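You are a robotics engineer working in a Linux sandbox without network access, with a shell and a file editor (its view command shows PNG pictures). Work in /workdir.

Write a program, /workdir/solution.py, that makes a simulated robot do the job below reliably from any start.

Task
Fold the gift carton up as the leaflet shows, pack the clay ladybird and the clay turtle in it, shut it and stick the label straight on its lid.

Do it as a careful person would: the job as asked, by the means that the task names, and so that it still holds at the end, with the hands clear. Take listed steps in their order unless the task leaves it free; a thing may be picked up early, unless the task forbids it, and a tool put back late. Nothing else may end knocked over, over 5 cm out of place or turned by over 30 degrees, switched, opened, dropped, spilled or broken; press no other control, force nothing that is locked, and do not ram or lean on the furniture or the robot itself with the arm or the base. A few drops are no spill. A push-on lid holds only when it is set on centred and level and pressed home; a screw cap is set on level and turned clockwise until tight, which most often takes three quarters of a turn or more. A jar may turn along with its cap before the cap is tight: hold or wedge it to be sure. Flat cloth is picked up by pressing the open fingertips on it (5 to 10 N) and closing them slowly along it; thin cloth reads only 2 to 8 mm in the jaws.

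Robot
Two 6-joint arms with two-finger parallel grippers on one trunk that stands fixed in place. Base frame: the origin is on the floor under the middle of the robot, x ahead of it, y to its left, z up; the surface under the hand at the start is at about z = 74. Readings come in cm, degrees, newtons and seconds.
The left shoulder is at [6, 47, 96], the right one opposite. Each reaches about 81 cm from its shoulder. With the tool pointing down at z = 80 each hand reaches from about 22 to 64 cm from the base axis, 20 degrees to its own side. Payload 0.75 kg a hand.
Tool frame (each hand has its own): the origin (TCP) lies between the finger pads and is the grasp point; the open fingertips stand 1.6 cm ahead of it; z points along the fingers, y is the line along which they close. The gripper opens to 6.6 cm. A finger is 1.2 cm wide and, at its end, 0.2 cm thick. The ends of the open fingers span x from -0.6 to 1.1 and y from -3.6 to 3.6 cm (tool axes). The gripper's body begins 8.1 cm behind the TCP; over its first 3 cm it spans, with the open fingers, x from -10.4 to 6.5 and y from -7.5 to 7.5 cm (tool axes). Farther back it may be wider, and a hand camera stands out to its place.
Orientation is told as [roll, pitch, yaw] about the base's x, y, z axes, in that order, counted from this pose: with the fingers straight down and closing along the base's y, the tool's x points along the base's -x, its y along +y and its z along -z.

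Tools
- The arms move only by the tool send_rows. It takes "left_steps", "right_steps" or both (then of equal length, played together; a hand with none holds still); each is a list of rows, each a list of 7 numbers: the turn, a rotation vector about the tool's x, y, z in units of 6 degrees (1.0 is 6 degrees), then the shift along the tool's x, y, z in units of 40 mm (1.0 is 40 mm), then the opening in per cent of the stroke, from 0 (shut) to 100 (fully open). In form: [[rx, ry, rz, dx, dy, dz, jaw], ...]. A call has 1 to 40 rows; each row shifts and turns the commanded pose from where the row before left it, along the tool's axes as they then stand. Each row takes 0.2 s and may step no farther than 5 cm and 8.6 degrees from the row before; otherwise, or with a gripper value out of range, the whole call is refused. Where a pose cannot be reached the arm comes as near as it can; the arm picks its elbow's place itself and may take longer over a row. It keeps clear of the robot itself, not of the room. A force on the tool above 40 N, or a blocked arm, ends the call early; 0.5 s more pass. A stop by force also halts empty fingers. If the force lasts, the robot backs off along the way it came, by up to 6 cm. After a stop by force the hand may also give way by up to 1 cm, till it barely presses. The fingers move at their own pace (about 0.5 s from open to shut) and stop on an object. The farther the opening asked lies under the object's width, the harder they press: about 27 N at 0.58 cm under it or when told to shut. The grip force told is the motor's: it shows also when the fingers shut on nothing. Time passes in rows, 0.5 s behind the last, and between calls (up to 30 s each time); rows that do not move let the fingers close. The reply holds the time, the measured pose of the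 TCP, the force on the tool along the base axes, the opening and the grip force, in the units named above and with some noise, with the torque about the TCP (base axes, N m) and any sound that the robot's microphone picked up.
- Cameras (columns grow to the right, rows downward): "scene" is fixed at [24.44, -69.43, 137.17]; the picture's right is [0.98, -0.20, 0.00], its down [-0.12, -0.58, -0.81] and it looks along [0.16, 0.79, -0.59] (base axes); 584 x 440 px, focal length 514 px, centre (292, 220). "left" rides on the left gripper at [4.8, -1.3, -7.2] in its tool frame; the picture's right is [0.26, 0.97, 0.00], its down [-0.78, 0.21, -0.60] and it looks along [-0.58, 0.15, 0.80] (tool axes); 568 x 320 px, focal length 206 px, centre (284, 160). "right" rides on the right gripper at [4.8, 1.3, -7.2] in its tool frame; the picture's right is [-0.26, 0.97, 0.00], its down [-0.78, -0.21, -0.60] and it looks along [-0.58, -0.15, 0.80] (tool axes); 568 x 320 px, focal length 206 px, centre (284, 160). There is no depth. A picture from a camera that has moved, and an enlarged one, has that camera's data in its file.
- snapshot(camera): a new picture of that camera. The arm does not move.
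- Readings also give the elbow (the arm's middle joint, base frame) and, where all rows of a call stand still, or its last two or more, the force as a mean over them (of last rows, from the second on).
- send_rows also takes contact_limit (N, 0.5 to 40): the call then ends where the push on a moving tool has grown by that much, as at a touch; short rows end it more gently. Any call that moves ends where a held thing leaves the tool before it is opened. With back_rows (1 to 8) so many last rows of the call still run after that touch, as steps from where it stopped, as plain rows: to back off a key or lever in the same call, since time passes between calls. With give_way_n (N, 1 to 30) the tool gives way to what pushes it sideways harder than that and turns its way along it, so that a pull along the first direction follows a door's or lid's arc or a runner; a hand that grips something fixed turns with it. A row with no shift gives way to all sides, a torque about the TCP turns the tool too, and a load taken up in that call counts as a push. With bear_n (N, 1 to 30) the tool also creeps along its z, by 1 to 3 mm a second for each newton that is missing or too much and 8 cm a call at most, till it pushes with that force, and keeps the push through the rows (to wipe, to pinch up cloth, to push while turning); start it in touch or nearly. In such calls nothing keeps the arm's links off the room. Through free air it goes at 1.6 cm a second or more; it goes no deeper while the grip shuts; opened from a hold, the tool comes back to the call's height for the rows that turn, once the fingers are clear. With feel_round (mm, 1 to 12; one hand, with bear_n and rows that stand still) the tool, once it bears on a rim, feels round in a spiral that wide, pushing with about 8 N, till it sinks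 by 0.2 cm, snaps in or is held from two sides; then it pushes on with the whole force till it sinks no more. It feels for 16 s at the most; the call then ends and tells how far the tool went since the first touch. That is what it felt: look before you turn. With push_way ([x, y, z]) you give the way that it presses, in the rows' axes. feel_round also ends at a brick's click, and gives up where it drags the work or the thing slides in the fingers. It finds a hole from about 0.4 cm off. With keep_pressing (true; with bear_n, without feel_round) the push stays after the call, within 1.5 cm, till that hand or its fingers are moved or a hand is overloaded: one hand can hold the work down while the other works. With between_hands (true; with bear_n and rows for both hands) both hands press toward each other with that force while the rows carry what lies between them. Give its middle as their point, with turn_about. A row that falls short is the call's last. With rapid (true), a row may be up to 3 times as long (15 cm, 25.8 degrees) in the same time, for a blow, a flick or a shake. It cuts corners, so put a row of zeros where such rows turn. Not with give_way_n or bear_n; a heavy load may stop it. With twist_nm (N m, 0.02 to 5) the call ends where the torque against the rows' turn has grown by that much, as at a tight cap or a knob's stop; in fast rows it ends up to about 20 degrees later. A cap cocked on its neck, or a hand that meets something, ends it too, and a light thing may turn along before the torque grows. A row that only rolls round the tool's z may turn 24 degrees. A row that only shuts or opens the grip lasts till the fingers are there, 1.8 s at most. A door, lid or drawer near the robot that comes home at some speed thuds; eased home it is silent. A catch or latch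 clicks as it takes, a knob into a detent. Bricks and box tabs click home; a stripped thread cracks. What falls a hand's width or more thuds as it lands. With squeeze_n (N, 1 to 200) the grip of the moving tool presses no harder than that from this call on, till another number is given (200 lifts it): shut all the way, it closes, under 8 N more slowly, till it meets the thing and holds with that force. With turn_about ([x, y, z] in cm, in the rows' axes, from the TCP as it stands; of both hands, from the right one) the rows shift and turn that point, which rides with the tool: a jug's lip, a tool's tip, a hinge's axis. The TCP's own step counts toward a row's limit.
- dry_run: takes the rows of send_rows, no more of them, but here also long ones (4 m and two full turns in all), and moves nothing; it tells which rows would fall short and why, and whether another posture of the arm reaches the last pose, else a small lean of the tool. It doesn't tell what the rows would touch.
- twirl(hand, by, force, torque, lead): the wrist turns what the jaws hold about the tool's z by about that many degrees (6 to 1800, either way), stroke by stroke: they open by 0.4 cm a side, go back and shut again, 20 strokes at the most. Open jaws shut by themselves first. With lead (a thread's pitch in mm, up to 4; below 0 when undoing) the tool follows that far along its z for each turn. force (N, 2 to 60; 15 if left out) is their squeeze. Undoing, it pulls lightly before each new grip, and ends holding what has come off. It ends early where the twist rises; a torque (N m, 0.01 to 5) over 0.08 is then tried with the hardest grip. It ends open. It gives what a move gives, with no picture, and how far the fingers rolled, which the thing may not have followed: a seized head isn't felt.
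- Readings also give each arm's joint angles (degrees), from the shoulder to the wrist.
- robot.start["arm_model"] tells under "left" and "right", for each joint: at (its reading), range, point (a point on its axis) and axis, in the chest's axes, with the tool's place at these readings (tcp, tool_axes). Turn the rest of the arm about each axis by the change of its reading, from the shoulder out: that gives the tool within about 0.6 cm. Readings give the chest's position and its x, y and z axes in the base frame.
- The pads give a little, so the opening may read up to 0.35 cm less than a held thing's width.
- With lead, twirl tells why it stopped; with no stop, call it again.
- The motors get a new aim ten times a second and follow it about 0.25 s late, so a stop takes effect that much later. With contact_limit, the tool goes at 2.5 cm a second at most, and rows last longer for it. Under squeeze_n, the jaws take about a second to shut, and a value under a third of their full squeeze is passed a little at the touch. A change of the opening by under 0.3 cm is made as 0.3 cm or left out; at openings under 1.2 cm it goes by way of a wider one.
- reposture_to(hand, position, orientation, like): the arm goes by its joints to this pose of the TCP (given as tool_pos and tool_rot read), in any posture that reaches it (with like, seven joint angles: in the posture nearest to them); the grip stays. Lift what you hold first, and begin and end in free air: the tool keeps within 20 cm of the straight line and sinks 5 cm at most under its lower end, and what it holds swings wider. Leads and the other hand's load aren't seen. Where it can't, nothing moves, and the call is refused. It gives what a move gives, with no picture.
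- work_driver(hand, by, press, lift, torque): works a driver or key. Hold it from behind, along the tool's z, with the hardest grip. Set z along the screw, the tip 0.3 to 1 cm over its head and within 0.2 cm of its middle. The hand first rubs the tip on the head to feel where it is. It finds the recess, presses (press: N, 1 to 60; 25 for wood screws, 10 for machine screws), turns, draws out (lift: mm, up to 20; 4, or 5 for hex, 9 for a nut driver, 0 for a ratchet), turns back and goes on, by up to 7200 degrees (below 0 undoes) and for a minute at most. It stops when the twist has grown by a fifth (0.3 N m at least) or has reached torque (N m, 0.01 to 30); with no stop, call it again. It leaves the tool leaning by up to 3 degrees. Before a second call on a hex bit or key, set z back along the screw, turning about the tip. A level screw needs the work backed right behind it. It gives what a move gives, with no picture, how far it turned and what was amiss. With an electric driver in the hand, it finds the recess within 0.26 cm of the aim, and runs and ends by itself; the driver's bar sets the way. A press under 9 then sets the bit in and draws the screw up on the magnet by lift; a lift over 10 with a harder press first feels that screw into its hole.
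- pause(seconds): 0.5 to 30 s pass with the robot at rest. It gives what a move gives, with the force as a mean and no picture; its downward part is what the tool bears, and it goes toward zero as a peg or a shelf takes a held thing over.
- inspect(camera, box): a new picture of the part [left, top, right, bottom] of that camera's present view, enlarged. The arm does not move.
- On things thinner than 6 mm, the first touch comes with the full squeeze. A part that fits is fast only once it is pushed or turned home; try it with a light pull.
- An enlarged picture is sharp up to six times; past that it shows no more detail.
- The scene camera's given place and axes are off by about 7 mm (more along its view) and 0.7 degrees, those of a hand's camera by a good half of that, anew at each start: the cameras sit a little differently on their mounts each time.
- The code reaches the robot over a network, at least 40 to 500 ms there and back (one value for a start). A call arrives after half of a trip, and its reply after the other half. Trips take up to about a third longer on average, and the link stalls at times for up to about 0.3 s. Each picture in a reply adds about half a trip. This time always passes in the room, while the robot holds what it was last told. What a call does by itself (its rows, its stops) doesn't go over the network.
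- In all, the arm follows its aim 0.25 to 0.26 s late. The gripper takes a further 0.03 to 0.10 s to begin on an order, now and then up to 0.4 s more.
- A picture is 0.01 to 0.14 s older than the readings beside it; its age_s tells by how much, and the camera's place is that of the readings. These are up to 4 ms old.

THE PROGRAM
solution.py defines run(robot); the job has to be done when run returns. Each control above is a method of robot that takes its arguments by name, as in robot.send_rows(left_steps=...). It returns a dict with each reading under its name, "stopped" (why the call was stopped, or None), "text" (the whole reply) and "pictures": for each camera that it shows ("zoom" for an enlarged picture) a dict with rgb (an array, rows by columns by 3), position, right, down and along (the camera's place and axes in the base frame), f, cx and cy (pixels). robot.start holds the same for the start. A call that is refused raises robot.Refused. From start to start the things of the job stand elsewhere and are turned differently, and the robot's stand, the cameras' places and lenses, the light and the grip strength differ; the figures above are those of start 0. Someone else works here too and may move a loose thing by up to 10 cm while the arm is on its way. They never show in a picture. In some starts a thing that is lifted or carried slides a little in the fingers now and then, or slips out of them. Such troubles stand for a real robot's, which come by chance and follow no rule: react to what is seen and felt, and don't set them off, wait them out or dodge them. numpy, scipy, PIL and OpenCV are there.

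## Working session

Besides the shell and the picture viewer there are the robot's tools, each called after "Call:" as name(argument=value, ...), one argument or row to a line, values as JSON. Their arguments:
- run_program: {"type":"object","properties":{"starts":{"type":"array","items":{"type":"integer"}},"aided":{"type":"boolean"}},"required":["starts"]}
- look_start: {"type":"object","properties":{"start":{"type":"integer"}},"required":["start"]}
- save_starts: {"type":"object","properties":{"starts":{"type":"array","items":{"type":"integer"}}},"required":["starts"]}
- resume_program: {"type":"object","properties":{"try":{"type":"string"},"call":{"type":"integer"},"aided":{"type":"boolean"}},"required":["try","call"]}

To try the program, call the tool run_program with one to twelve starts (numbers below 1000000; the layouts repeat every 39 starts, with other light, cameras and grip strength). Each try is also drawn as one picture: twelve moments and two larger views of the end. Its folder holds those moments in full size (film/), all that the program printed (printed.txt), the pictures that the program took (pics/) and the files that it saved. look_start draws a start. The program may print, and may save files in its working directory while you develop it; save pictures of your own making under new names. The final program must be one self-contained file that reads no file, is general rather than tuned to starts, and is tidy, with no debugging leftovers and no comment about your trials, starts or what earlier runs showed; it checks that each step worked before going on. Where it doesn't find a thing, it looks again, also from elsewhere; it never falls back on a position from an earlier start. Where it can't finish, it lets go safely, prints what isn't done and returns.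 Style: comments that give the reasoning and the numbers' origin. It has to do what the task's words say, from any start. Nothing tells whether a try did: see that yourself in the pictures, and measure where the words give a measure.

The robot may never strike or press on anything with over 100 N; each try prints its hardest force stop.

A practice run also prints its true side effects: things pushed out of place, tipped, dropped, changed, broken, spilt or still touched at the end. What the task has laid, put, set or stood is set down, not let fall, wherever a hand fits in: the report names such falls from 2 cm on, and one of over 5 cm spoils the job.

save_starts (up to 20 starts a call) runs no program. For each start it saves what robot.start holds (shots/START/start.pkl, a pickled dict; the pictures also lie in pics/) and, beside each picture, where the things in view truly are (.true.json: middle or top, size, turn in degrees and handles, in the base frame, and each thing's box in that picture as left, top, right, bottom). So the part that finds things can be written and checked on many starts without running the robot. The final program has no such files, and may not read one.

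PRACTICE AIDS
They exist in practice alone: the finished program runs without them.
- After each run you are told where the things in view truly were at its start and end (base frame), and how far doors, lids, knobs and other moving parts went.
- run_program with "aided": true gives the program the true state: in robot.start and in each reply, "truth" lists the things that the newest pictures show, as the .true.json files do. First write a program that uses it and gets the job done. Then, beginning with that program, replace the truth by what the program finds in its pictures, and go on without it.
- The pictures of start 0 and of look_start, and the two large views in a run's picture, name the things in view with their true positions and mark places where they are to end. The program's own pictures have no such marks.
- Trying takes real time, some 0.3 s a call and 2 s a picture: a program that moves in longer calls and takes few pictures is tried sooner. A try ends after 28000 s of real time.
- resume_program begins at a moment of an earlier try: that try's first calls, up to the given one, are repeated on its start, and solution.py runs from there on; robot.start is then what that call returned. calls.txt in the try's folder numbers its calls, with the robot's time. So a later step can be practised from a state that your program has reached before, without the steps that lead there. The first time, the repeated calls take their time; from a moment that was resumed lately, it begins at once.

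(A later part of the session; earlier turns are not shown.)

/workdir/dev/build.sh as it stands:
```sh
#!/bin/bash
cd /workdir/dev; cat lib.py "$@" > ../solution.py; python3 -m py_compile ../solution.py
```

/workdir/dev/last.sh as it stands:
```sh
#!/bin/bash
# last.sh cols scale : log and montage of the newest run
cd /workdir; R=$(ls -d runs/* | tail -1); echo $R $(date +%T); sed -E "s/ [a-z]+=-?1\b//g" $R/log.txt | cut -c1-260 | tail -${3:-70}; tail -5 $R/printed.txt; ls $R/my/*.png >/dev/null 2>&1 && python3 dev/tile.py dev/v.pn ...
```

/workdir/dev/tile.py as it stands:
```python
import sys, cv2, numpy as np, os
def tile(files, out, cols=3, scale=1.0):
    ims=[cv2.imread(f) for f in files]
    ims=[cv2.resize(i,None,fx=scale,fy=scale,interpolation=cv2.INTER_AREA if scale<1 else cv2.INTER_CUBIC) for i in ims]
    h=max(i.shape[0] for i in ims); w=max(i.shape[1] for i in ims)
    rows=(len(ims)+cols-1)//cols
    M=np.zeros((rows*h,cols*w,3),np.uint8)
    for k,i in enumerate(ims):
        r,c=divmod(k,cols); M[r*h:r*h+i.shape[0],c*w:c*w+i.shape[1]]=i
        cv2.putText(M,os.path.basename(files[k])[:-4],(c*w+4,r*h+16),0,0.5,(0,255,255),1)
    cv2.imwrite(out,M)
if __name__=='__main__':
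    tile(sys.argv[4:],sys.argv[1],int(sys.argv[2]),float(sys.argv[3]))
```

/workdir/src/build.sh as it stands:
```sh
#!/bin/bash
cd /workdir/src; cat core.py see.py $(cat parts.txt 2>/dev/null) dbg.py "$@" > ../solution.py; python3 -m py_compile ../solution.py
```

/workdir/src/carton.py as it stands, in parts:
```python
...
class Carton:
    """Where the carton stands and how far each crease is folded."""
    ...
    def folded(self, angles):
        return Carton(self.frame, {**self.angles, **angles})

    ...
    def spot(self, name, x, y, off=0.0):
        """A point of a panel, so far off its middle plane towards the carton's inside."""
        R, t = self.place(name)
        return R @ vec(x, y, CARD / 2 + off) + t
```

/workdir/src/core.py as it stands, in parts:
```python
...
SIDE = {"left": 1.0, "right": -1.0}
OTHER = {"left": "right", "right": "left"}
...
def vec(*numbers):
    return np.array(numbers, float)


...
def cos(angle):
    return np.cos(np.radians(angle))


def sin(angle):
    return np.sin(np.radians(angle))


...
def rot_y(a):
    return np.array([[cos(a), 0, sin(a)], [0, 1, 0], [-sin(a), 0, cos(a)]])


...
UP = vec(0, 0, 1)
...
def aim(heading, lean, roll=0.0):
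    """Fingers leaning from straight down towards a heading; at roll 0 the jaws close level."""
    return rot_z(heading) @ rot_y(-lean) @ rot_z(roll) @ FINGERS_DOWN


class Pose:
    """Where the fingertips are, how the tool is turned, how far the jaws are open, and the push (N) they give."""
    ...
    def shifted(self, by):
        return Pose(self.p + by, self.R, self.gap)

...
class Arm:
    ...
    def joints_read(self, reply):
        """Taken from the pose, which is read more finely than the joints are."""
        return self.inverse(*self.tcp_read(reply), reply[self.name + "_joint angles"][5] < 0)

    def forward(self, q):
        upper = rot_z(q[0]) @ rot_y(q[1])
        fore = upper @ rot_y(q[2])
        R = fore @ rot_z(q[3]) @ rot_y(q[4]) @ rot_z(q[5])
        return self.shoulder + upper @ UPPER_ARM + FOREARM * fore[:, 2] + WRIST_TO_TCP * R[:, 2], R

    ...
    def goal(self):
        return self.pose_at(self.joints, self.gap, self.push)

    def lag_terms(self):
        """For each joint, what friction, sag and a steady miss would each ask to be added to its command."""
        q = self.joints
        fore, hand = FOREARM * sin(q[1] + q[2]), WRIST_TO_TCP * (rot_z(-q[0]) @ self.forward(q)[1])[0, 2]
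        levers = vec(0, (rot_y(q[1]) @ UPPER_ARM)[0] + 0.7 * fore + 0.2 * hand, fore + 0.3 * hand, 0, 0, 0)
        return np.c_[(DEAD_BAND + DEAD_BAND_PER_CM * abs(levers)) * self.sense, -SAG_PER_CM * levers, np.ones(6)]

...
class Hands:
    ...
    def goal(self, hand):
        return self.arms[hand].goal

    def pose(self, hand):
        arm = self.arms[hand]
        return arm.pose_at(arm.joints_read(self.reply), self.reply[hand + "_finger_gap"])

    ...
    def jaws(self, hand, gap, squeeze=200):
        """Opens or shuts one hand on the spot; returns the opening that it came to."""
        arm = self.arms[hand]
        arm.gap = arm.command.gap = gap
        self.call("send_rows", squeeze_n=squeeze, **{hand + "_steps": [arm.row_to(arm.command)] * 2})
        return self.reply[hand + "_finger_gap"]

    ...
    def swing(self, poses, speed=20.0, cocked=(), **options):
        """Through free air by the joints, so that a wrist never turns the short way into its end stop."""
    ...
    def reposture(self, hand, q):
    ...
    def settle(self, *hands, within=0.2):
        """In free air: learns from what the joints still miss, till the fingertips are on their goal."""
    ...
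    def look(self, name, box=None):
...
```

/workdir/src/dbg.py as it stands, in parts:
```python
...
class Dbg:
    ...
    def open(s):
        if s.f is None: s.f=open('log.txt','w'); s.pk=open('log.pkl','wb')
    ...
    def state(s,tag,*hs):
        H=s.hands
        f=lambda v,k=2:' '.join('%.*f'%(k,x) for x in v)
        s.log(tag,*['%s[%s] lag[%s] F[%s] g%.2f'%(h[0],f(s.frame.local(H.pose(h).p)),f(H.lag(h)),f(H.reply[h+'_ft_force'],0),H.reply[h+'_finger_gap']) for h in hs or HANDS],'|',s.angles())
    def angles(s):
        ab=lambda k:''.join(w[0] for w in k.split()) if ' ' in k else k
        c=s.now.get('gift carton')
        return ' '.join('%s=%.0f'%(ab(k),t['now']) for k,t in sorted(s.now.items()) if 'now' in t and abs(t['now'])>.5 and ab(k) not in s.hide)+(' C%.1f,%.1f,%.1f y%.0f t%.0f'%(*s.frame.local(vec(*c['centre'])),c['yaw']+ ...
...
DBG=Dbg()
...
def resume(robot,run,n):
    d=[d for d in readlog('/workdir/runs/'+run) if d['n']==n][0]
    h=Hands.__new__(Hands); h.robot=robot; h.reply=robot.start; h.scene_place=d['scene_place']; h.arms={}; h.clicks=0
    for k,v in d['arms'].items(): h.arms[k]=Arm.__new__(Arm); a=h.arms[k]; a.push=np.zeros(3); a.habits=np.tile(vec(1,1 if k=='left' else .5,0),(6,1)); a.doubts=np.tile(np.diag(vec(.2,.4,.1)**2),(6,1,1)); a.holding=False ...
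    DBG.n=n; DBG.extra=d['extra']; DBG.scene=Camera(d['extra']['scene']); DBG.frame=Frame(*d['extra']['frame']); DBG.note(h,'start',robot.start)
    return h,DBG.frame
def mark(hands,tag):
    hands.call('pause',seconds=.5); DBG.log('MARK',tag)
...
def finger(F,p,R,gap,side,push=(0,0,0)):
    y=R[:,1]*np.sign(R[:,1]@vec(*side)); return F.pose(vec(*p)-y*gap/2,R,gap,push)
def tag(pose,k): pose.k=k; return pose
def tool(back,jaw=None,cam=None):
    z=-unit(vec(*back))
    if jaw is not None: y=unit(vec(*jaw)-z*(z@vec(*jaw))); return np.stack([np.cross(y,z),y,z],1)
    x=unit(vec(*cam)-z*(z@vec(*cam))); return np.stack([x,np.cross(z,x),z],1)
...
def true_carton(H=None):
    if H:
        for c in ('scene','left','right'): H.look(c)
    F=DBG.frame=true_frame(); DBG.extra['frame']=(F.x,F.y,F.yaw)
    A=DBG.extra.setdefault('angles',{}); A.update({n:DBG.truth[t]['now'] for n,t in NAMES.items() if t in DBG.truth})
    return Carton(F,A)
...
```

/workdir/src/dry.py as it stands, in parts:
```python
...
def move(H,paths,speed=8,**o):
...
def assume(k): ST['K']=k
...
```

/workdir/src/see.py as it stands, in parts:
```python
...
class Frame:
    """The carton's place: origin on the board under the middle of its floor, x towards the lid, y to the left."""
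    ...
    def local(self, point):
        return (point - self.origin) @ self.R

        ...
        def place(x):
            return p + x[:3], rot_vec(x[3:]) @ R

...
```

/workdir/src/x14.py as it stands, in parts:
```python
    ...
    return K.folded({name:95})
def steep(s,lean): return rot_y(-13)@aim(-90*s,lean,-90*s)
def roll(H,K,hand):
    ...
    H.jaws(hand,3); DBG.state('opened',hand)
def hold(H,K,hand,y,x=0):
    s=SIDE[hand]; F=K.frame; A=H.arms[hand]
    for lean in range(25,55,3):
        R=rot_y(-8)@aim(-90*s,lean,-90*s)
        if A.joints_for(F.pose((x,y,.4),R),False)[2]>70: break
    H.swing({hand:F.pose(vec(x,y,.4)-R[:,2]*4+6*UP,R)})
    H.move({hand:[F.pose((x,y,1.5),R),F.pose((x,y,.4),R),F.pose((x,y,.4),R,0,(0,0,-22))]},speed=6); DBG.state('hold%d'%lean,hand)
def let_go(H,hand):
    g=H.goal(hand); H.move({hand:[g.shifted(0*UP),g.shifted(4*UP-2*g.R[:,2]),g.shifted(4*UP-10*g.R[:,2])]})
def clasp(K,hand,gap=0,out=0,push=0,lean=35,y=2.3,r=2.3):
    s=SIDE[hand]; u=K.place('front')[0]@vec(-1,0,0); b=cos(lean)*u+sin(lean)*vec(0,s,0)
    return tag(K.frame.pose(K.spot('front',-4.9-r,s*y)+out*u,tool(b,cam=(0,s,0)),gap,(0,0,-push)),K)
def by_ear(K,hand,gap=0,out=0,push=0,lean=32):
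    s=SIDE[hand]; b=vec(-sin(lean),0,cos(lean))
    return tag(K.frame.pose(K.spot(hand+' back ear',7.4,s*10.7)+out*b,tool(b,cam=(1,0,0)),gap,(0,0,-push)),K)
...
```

```bash
cd /workdir/src; python3 - <<'E'
g=open('g.py').read()
run='''def run(robot):
    H,F=resume(robot,'038_start3',193); K=Carton(F,DBG.extra['angles']).folded({'right outer':90,'back':90,'left back ear':92}); assume(K)
    s=-1; h=hand='right'; o='left'; DBG.hide='lbe lfe llw'.split()
    def pinch(gap,z,lean): return finger(F,(-.5,s*8.6,z),steep(s,lean),gap,(0,s,0))
    for p in ((3.2,2,0),(2.4,1,-4),(1.6,1.2,-4)):
        H.move({h:pinch(*p)},speed=3); DBG.state('near',hand)
    for f in (9,200,6,3,1.5):
        H.jaws(hand,0,f); DBG.state('sq%d %.1f'%(f,H.reply[hand+'_finger_force']),hand)
        if f==3: H.move({hand:H.goal(hand).shifted(-.6*UP)},speed=2); DBG.state('drag',hand)
    H.jaws(hand,3); DBG.state('opened',hand)
    H.move({h:H.goal(h).shifted(-8*H.goal(h).R[:,2])}); DBG.state('out',hand)
'''
open('x14.py','w').write(g+run)
E
python3 dry.py x14.py 0,0 | grep -o "l.rail/r.rail[^,]*"; ./build.sh x14.py
```

```text
l.rail/r.rail 0.1
l.rail/r.rail -0.3
l.rail/r.rail 0.1
l.rail/r.rail 0.1
l.rail/r.rail 0.0
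```

Call:
resume_program(
  try="038_start3",
  call=193,
  aided=true,
)

```text
start 3: the program crashed; ended at 422 s after 7 calls; force stops 0; side effects: gift left back ear is still touched; gift right side is still touched; gift right inner is still touched; gift left front ear is still touched; picture: runs/040_start3/film.png
truly, at the start (base frame, cm): gift carton middle [33.5, 0.1, 74.7], turned -90.0 degrees; clay ladybird middle [50.1, 21.9, 75.5], turned -81.0 degrees; gift carton inside top [33.9, 0.1, 74.9], turned -90.0 degrees; clay turtle middle [49.0, 34.8, 75.5], turned -90.0 degrees; label middle [43.9, -32.0, 82.1], turned -90.0 degrees; gift carton right outer wall middle [33.4, -11.2, 74.7], turned to 0.0 degrees (shut 90.0, open 0.0); gift carton right wall top middle [33.4, -14.5, 74.7], turned to -0.0 degrees (shut 90.0, open 0.0); gift carton right inner wall middle [33.4, -17.7, 74.7], turned to -0.0 degrees (shut 90.0, open 0.0); gift carton right front ear middle [25.7, -10.0, 74.7], turned to -0.0 degrees (shut 90.0, open 0.0); gift carton right back ear middle [41.1, -10.1, 74.7], turned to 0.0 degrees (shut 90.0, open 0.0); gift carton front wall middle [25.7, 0.1, 74.7], turned to 0.0 degrees (shut 90.0, open 0.0); gift carton back wall middle [41.4, 0.0, 74.7], turned to -0.0 degrees (shut 90.0, open 0.0); blue craft board middle [41.0, 0.0, 74.3], turned -90.0 degrees; gift carton left inner wall middle [33.6, 17.8, 74.7], turned to -0.0 degrees (shut 90.0, open 0.0); gift carton right lid wing middle [49.0, -9.3, 74.7], turned to 0.0 degrees (shut 90.0, open 0.0); gift carton left wall top middle [33.5, 14.6, 74.7], turned to -0.0 degrees (shut 90.0, open 0.0)
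truly, at the end (base frame, cm): gift carton middle [33.5, 1.9, 74.9], turned -87.0 degrees; clay ladybird middle [50.1, 21.9, 75.5], turned -81.0 degrees; gift carton inside top [33.9, 2.0, 75.0], turned -87.0 degrees; clay turtle middle [49.0, 34.8, 75.5], turned -90.0 degrees; label middle [43.9, -31.9, 82.1], turned -90.0 degrees; gift carton right inner wall middle [33.9, -5.4, 78.2], turned to 101.6 degrees (shut 90.0, open 0.0); gift carton right outer wall middle [33.9, -6.3, 78.0], turned to 89.7 degrees (shut 90.0, open 0.0); gift carton left back ear middle [36.1, 10.1, 77.6], turned to 90.7 degrees (shut 90.0, open 0.0); gift carton right front ear middle [30.7, -6.2, 78.1], turned to 89.5 degrees (shut 90.0, open 0.0); gift carton right wall top middle [33.9, -6.0, 81.0], turned to 72.0 degrees (shut 90.0, open 0.0); gift carton right back ear middle [36.8, -5.9, 77.9], turned to 89.5 degrees (shut 90.0, open 0.0); gift carton left front ear middle [29.9, 9.5, 77.8], turned to 97.8 degrees (shut 90.0, open 0.0); gift carton left outer wall middle [33.0, 13.2, 74.8], turned to 1.8 degrees (shut 90.0, open 0.0); gift carton left wall top middle [32.9, 16.5, 74.8], turned to 0.0 degrees (shut 90.0, open 0.0); gift carton left lid wing middle [38.3, 11.7, 85.4], turned to 3.0 degrees (shut 90.0, open 0.0); gift carton back wall middle [38.6, 2.2, 77.8], turned to 87.4 degrees (shut 90.0, open 0.0)
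truly, parts that move: gift carton right outer wall turns from 90 (shut) to 0 (open) degrees: 0 at the start, 0 to 90.8 on the way, 89.7 at the end; gift carton right wall top turns from 90 (shut) to 0 (open) degrees: -0 at the start, -0 to 86.5 on the way, 72 at the end; gift carton right inner wall turns from 90 (shut) to 0 (open) degrees: -0 at the start, -0 to 103.2 on the way, 101.6 at the end; gift carton right front ear turns from 90 (shut) to 0 (open) degrees: -0 at the start, -0 to 97.6 on the way, 89.5 at the end; gift carton right back ear turns from 90 (shut) to 0 (open) degrees: 0 at the start, 0 to 101.7 on the way, 89.5 at the end; gift carton front wall turns from 90 (shut) to 0 (open) degrees: 0 at the start, 0 to 81.1 on the way, 81.1 at the end; gift carton back wall turns from 90 (shut) to 0 (open) degrees: -0 at the start, -0 to 87.7 on the way, 87.4 at the end; gift carton left inner wall turns from 90 (shut) to 0 (open) degrees: -0 at the start, -0 to -0 on the way, -0 at the end
Traceback (most recent call last):
  File "solution.py", line 863, in run
    H.move({h:pinch(*p)},speed=3); DBG.state('near',hand)
    ~~~~~~^^^^^^^^^^^^^^^^^^^^^^^
  File "solution.py", line 331, in move
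    self.play(ways, **options)
    ~~~~~~~~~^^^^^^^^^^^^^^^^^
  File "solution.py", line 309, in play
    self.reposture(hand, arm.joints_read(reply) + (arm.lag_terms() * arm.habits)[:, 1:].sum(1))
    ~~~~~~~~~~~~~~^^^^^^^^^^^^^^^^^^^^^^^^^^^^^^^^^^^^^^^^^^^^^^^^^^^^^^^^^^^^^^^^^^^^^^^^^^^^^
  File "solution.py", line 376, in reposture
    self.call("reposture_to", hand=hand, position=p.tolist(), like=[float(angle) for angle in like],
    ~~~~~~~~~^^^^^^^^^^^^^^^^^^^^^^^^^^^^^^^^^^^^^^^^^^^^^^^^^^^^^^^^^^^^^^^^^^^^^^^^^^^^^^^^^^^^^^^
  File "solution.py", line 779, in _logged
    r=_call(self,control,**kw); DBG.n+=1; DBG.note(self,control,r); return r
  File "solution.py", line 270, in call
    reply = getattr(self.robot, control)(**arguments)
Refused: it found no way there; nothing moved
```

```bash
cd /workdir; dev/last.sh 2 1 60
```

```text
runs/040_start3 12:40:47
194 near r[-0.22 -7.24 2.41] lag[0.29 -0.23 0.41] F[-7 -16 6] g3.29 | bw=88 fw=81 rbe=98 rfe=95 riw=68 row=90 rwt=82 C-0.0,-0.2,0.2 y1 t0
195 near r[0.16 -7.74 1.71] lag[0.65 -0.32 0.79] F[-8 -23 13] g2.41 | bw=87 fw=81 rbe=94 rfe=92 riw=82 row=90 rwt=83 C-0.0,-0.2,0.2 y1 t0
196 !! ['stopped in row 1 (right hand): the held thing left the tool; the commanded pose is now the measured one']
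199 !! ["left hand out of reach, approached as far as the arm can: row 1 (row 1: the arm would meet the robot's body; short by 0.5 cm and 1.0 degrees)"]
    return self._answer()
           ~~~~~~~~~~~~^^
Refused: it found no way there; nothing moved
```

```bash
cd /workdir/src
python3 - <<'E'
c=open('core.py').read()
c=c.replace('''                self.reposture(hand, arm.joints_read(reply) + (arm.lag_terms() * arm.habits)[:, 1:].sum(1))
''','''                held_up = arm.joints_read(reply) + (arm.lag_terms() * arm.habits)[:, 1:].sum(1)
                try:
                    self.reposture(hand, held_up)
                except self.robot.Refused:
                    arm.command = Pose(*arm.forward(held_up), arm.gap)
''')
open('core.py','w').write(c)
g=open('g.py').read()
g=g[:g.index('def steep')]+g[g.index('def hold'):g.index('def clasp')]+'''def by_ear(K,hand,gap=0,out=0,push=0):
    s=SIDE[hand]; R=K.place('back')[0]; b=R@vec(cos(37),0,sin(37))
    return tag(K.frame.pose(K.spot(hand+' back ear',7.6,s*10.9)+out*UP,tool(b,cam=(-1,0,0)),gap,(0,0,-push)),K)
def close_side(H,K,h):
    s=SIDE[h]; o=OTHER[h]; F=K.frame; O,T,I=(h+' '+n for n in('outer','rim','inner')); first=K.angles[o+' outer']<45
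    def flap(a,phi): rim=min(max(phi-10,phi/2),82); return K.folded({O:a,T:rim,I:phi-rim})
    def under(a,phi,lean,r,off):
        k=flap(a,phi); return tag(finger(F,k.spot(I,-2,s*r,off),rot_y(-12-a/9)@aim(-90*s,lean,90*s),4,(0,s,0)),k)
    H.swing({h:under(0,0,52,22.5,6),o:by_ear(K,o,3,6)}); H.settle(o)
    H.move({o:by_ear(K,o,3)},speed=5); H.jaws(o,0); DBG.state('held',o)
    K=K.folded({o+' back ear':92}); tipped=Carton(Frame(F.x,F.y,F.yaw,16),K.angles).folded({'back':70 if first else 90})
    H.move({o:by_ear(tipped,o),h:under(0,0,52,22.5,.5)},speed=4); H.look(h); DBG.state('tilted')
    H.move({h:tag(under(0,0,52,19,.5),tipped)},speed=4); K=K.folded({'back':91})
    H.move({h:under(10,10,52,18.8,-1),o:[by_ear(K,o),by_ear(K,o,push=12)]},speed=4); DBG.state('down')
    H.move({h:[under(30,15,50,18.6,-.3),under(60,15,45,18.4,-.2),under(85,15,40,18.4,-.2)]},speed=5); DBG.state('raised',h)
    H.move({h:[under(60,0,45,18.4,-.2),under(40,0,48,18.8,-.5),under(40,0,48,23,-.5),under(45,0,45,25,0)]}); DBG.state('free',h)
    def steep(lean): return rot_y(-13)@aim(-90*s,lean,-90*s)
    def at(a,phi,r,gap,lean,off=-.25):
        k=flap(a,phi); return tag(finger(F,k.spot(I,-.8,s*r,off),steep(lean),gap,(0,-s,0)),k)
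    def pinch(gap,z,lean,phi): return tag(finger(F,(-.5,s*8.55,z),steep(lean),gap,(0,s,0)),flap(90,phi))
    H.swing({h:at(47,0,23,0,18,-2)}); mark(H,'up')
    H.move({h:[at(47,0,20,0,18,-2.5),at(50,10,19.3,0,18,-1.2),at(70,14,19,0,18,-.5),at(92,20,19,0,18),at(92,45,19,2,18),at(90,70,19,5,15),at(90,90,19.2,6.3,12)]},speed=5); DBG.state('over',h)
    H.move({h:[at(90,110,19.2,5.8,10),at(90,130,19.2,5,8),pinch(3.2,2,4,155),pinch(2.4,1.1,2,166),pinch(1.5,1.2,5,174)]},speed=4); DBG.state('near',h); mark(H,'near')
    for f in (200,6,3,1.5):
        H.jaws(h,0,f); DBG.state('sq%d %.1f'%(f,H.reply[h+'_finger_force']),h)
        if f==3: H.move({h:F.pose(F.local(H.goal(h).p)-.5*UP,steep(0))},speed=2); DBG.state('drag',h)
    H.jaws(h,3); DBG.state('opened',h)
    H.move({h:H.goal(h).shifted(-8*H.goal(h).R[:,2])}); DBG.state('out',h); K=K.folded({O:90,T:90,I:90,'front':90,'back':90,h+' back ear':90,h+' front ear':90})
    def P(z,push=0): return tag(F.pose((-1.5,s*7.8,z),rot_y(-13)@aim(-90*s,0,180),0,(0,0,-push)),K)
    H.swing({h:P(8.5)}); H.move({h:[P(6.4),P(6.3,20)]},speed=3,hold=2); DBG.state('pressed',h); H.move({h:[P(6.4),P(9)]})
    H.move({o:[by_ear(K,o),by_ear(K,o,3),by_ear(K,o,3,6)],h:P(9).shifted((0,s*6,5))}); DBG.state('done')
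    return K
'''
open('g.py','w').write(g)
run='''def run(robot):
    H,F=resume(robot,'031_start3',153); K=Carton(F,DBG.extra['angles']); assume(K); DBG.hide='lbe lfe llw'.split()
    H.move({'right':H.goal('right').shifted((0,0,8))}); let_go(H,'left')
    close_side(H,K,'right'); K=true_carton(H); mark(H,'right side'); DBG.hide='rbe rfe llw riw row rwt'.split()
    if H.clicks or robot is None: close_side(H,K,'left'); K=true_carton(H); mark(H,'left side')
'''
open('x14.py','w').write(g+run)
E
Q=1 python3 dry.py x14.py 0,0 | sed -E 's/(l.f..left|r.f..right) (front|back) ear -0.[0-9],? ?//g'; ./build.sh x14.py
```

```text
1 L59 l.rail/left front ear 0.1, [-57, 38, 97, -18, 20, 138] [40, 9, 132, -83, -41, 47]
2 L24<59 l.rail/left front ear 0.1, [-56, 17, 105, -12, 34, 133] [40, 9, 132, -83, -41, 47]
3 L33<60 [-56, 17, 105, -12, 34, 133] [30, -10, 115, 11, -14, -15]
4 L33<60 [-58, 26, 97, 24, 49, -74] [25, 16, 141, 105, 43, -78]
5 L34<60 [-58, 32, 99, 28, 41, -79] [25, 16, 141, 105, 43, -78], l.d405/tuck 0.6
6 L36<60 l.d405/tuck 0.6, [-49, 38, 85, 1, 57, -51] [25, 29, 140, 116, 47, -93]
7 L37<60 l.d405/tuck 0.7, [-49, 38, 85, 1, 57, -51] [32, 30, 136, 121, 45, -90], r.f-/right inner -0.3
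8 L38<60 l.d405/tuck 0.6, r.f-/right inner -0.5, [-66, 33, 108, 61, 40, -116] [33, 28, 137, 121, 44, -90]
9 L39<60 l.d405/tuck 0.7, [-66, 33, 108, 61, 40, -116] [56, 16, 121, 93, 8, -43]
10 L40<60 l.d405/tuck 0.7, [-66, 33, 108, 61, 40, -116] [36, 2, 138, 92, 27, -54]
11 L45<60 l.d405/tuck 0.7, [-66, 33, 108, 61, 40, -116] [46, 8, 126, 9, 25, -144]
12 L46<60 l.d405/tuck 0.7, r.f-/right inner -0.3, [-66, 33, 108, 61, 40, -116] [60, 30, 97, -8, 36, -116]
13 L47<60 l.rail/r.rail 0.5, l.d405/tuck 0.7, [-66, 33, 108, 61, 40, -116] [61, 37, 95, -14, 39, -110], r.cam/right wing 0.7
14 L50<60 [-66, 33, 108, 61, 40, -116] [62, 40, 90, -16, 45, -108], l.rail/r.rail 0.7, l.d405/tuck 0.7, r.f+/right outer -0.6, r.f+/right rim -0.5, r.f-/right inner -0.6
15 L52<60 l.rail/r.rail 0.7, l.d405/tuck 0.7, [-66, 33, 108, 61, 40, -116] [64, 30, 90, -14, 55, -109]
16 L54<60 l.d405/tuck 0.7, r.d405/tuck 0.3, r.rail/tuck 0.5, [-66, 33, 108, 61, 40, -116] [63, 30, 89, -14, 55, 160]
17 L54<60 [-66, 33, 108, 61, 40, -116] [63, 32, 90, -15, 52, 161]
18 L54<60 [-66, 33, 108, 61, 40, -116] [63, 30, 89, -14, 56, 159]
19 L55<60 l.d405/tuck 0.7, [-66, 25, 107, 51, 45, -103] [59, 17, 100, -13, 57, 155]
20 L33<61 [-16, 14, 146, -100, 47, 81] [68, 31, 96, -48, 48, 98]
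21 L34<61 r.d405/tuck 0.7, [-16, 14, 146, -100, 47, 81] [68, 38, 97, -54, 43, 107]
22 L36<61 r.f+/right rim -0.4, r.f+/right inner -0.4, r.f-/right outer -0.5, r.f-/right rim -0.5, r.d405/tuck -1.2, [-16, 28, 145, -111, 50, 97] [61, 38, 88, -26, 46, 77]
23 L37<61 r.f+/right rim -0.3, r.f+/right inner -0.4, r.f-/right outer -0.5, r.f-/right rim -0.5, r.d405/tuck -1.2, [-24, 29, 142, -117, 48, 95] [61, 38, 88, -26, 46, 77], l.f+/left inner -0.3
24 L38<61 r.f+/right rim -0.3, r.f+/right inner -0.4, r.f-/right outer -0.5, r.f-/right rim -0.5, r.d405/tuck 0.7, [-25, 26, 143, -118, 47, 94] [68, 38, 97, -56, 44, 109]
25 L39<61 r.f+/right rim -0.3, r.f+/right inner -0.4, r.f-/right outer -0.5, r.f-/right rim -0.5, r.d405/tuck 0.7, [-52, 11, 129, -109, 10, 61] [68, 38, 97, -56, 44, 109]
26 L40<61 r.f+/right rim -0.3, r.f+/right inner -0.4, r.f-/right outer -0.5, r.f-/right rim -0.5, r.d405/tuck 0.7, [-28, -2, 144, -89, 32, 57] [68, 38, 97, -56, 44, 109]
27 L45<61 r.f+/right rim -0.3, r.f+/right inner -0.4, r.f-/right outer -0.5, r.f-/right rim -0.5, r.d405/tuck 0.7, [-40, 3, 133, -14, 23, 153] [68, 38, 97, -56, 44, 109]
28 L46<61 r.f+/right rim -0.3, r.f+/right inner -0.4, r.f-/right outer -0.5, r.f-/right rim -0.5, r.d405/tuck 0.7, l.f+/left inner -0.3, [-57, 24, 107, 8, 31, 117] [68, 38, 97, -56, 44, 109]
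29 L47<61 l.rail/r.rail 0.5, l.cam/left wing 0.6, r.f+/right rim -0.3, r.f+/right inner -0.4, r.f-/right outer -0.5, r.f-/right rim -0.5, r.d405/tuck 0.7, [-58, 31, 105, 16, 33, 109] [68, 38, 97, -56, 44, 109]
30 L50<61 [-60, 34, 101, 18, 40, 107] [68, 38, 97, -56, 44, 109], l.f+/left inner -0.6, l.f-/left outer -0.6, l.f-/left rim -0.5, l.rail/r.rail 0.7, r.f+/right rim -0.3, r.f+/right inner -0.4, r.f-/right outer -0.5, r.f-/right rim -0.5, r.d405/tuck 0.7
31 L52<61 l.rail/r.rail 0.7, r.f+/right rim -0.3, r.f+/right inner -0.4, r.f-/right outer -0.5, r.f-/right rim -0.5, r.d405/tuck 0.7, [-62, 23, 101, 15, 50, 109] [68, 38, 97, -56, 44, 109]
32 L54<61 r.f+/right rim -0.3, r.f+/right inner -0.4, r.f-/right outer -0.5, r.f-/right rim -0.5, r.d405/tuck 0.7, l.d405/tuck 0.3, l.rail/tuck 0.6, [-60, 24, 101, 15, 50, -160] [68, 38, 97, -56, 44, 109]
33 L54<61 r.f+/right rim -0.3, r.f+/right inner -0.4, r.f-/right outer -0.5, r.f-/right rim -0.5, [-60, 26, 102, 16, 47, -161] [68, 38, 97, -56, 44, 109]
34 L54<61 r.f+/right rim -0.3, r.f+/right inner -0.4, r.f-/right outer -0.5, r.f-/right rim -0.5, [-60, 23, 100, 15, 51, -160] [68, 38, 97, -56, 44, 109]
35 L55<61 r.f+/right rim -0.3, r.f+/right inner -0.4, r.f-/right outer -0.5, r.f-/right rim -0.5, r.d405/tuck 0.7, [-56, 10, 110, 13, 54, -154] [68, 31, 96, -48, 48, 98]
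```

```bash
cd /workdir; ls src; wc -l src/*.py; cat build.sh src/build.sh 2>/dev/null
```

```text
build.sh
carton.py
core.py
dbg.py
dry.py
env.py
g.py
geo.py
parts.txt
see.py
x1.py
x10.py
x11.py
x12.py
x13.py
x14.py
x2.py
x3.py
x4.py
x5.py
x5_wedge.py
x6.py
x7.py
x8.py
x9.py
   75 src/carton.py
  404 src/core.py
   77 src/dbg.py
   57 src/dry.py
    3 src/env.py
   56 src/g.py
   74 src/geo.py
  263 src/see.py
    6 src/x1.py
   40 src/x10.py
   45 src/x11.py
   61 src/x12.py
   57 src/x13.py
   61 src/x14.py
   29 src/x2.py
   15 src/x3.py
   20 src/x4.py
   16 src/x5.py
   16 src/x5_wedge.py
   17 src/x6.py
   33 src/x7.py
   46 src/x8.py
   28 src/x9.py
 1499 total
#!/bin/bash
cd /workdir/src; cat core.py see.py $(cat parts.txt 2>/dev/null) dbg.py "$@" > ../solution.py; python3 -m py_compile ../solution.py
```

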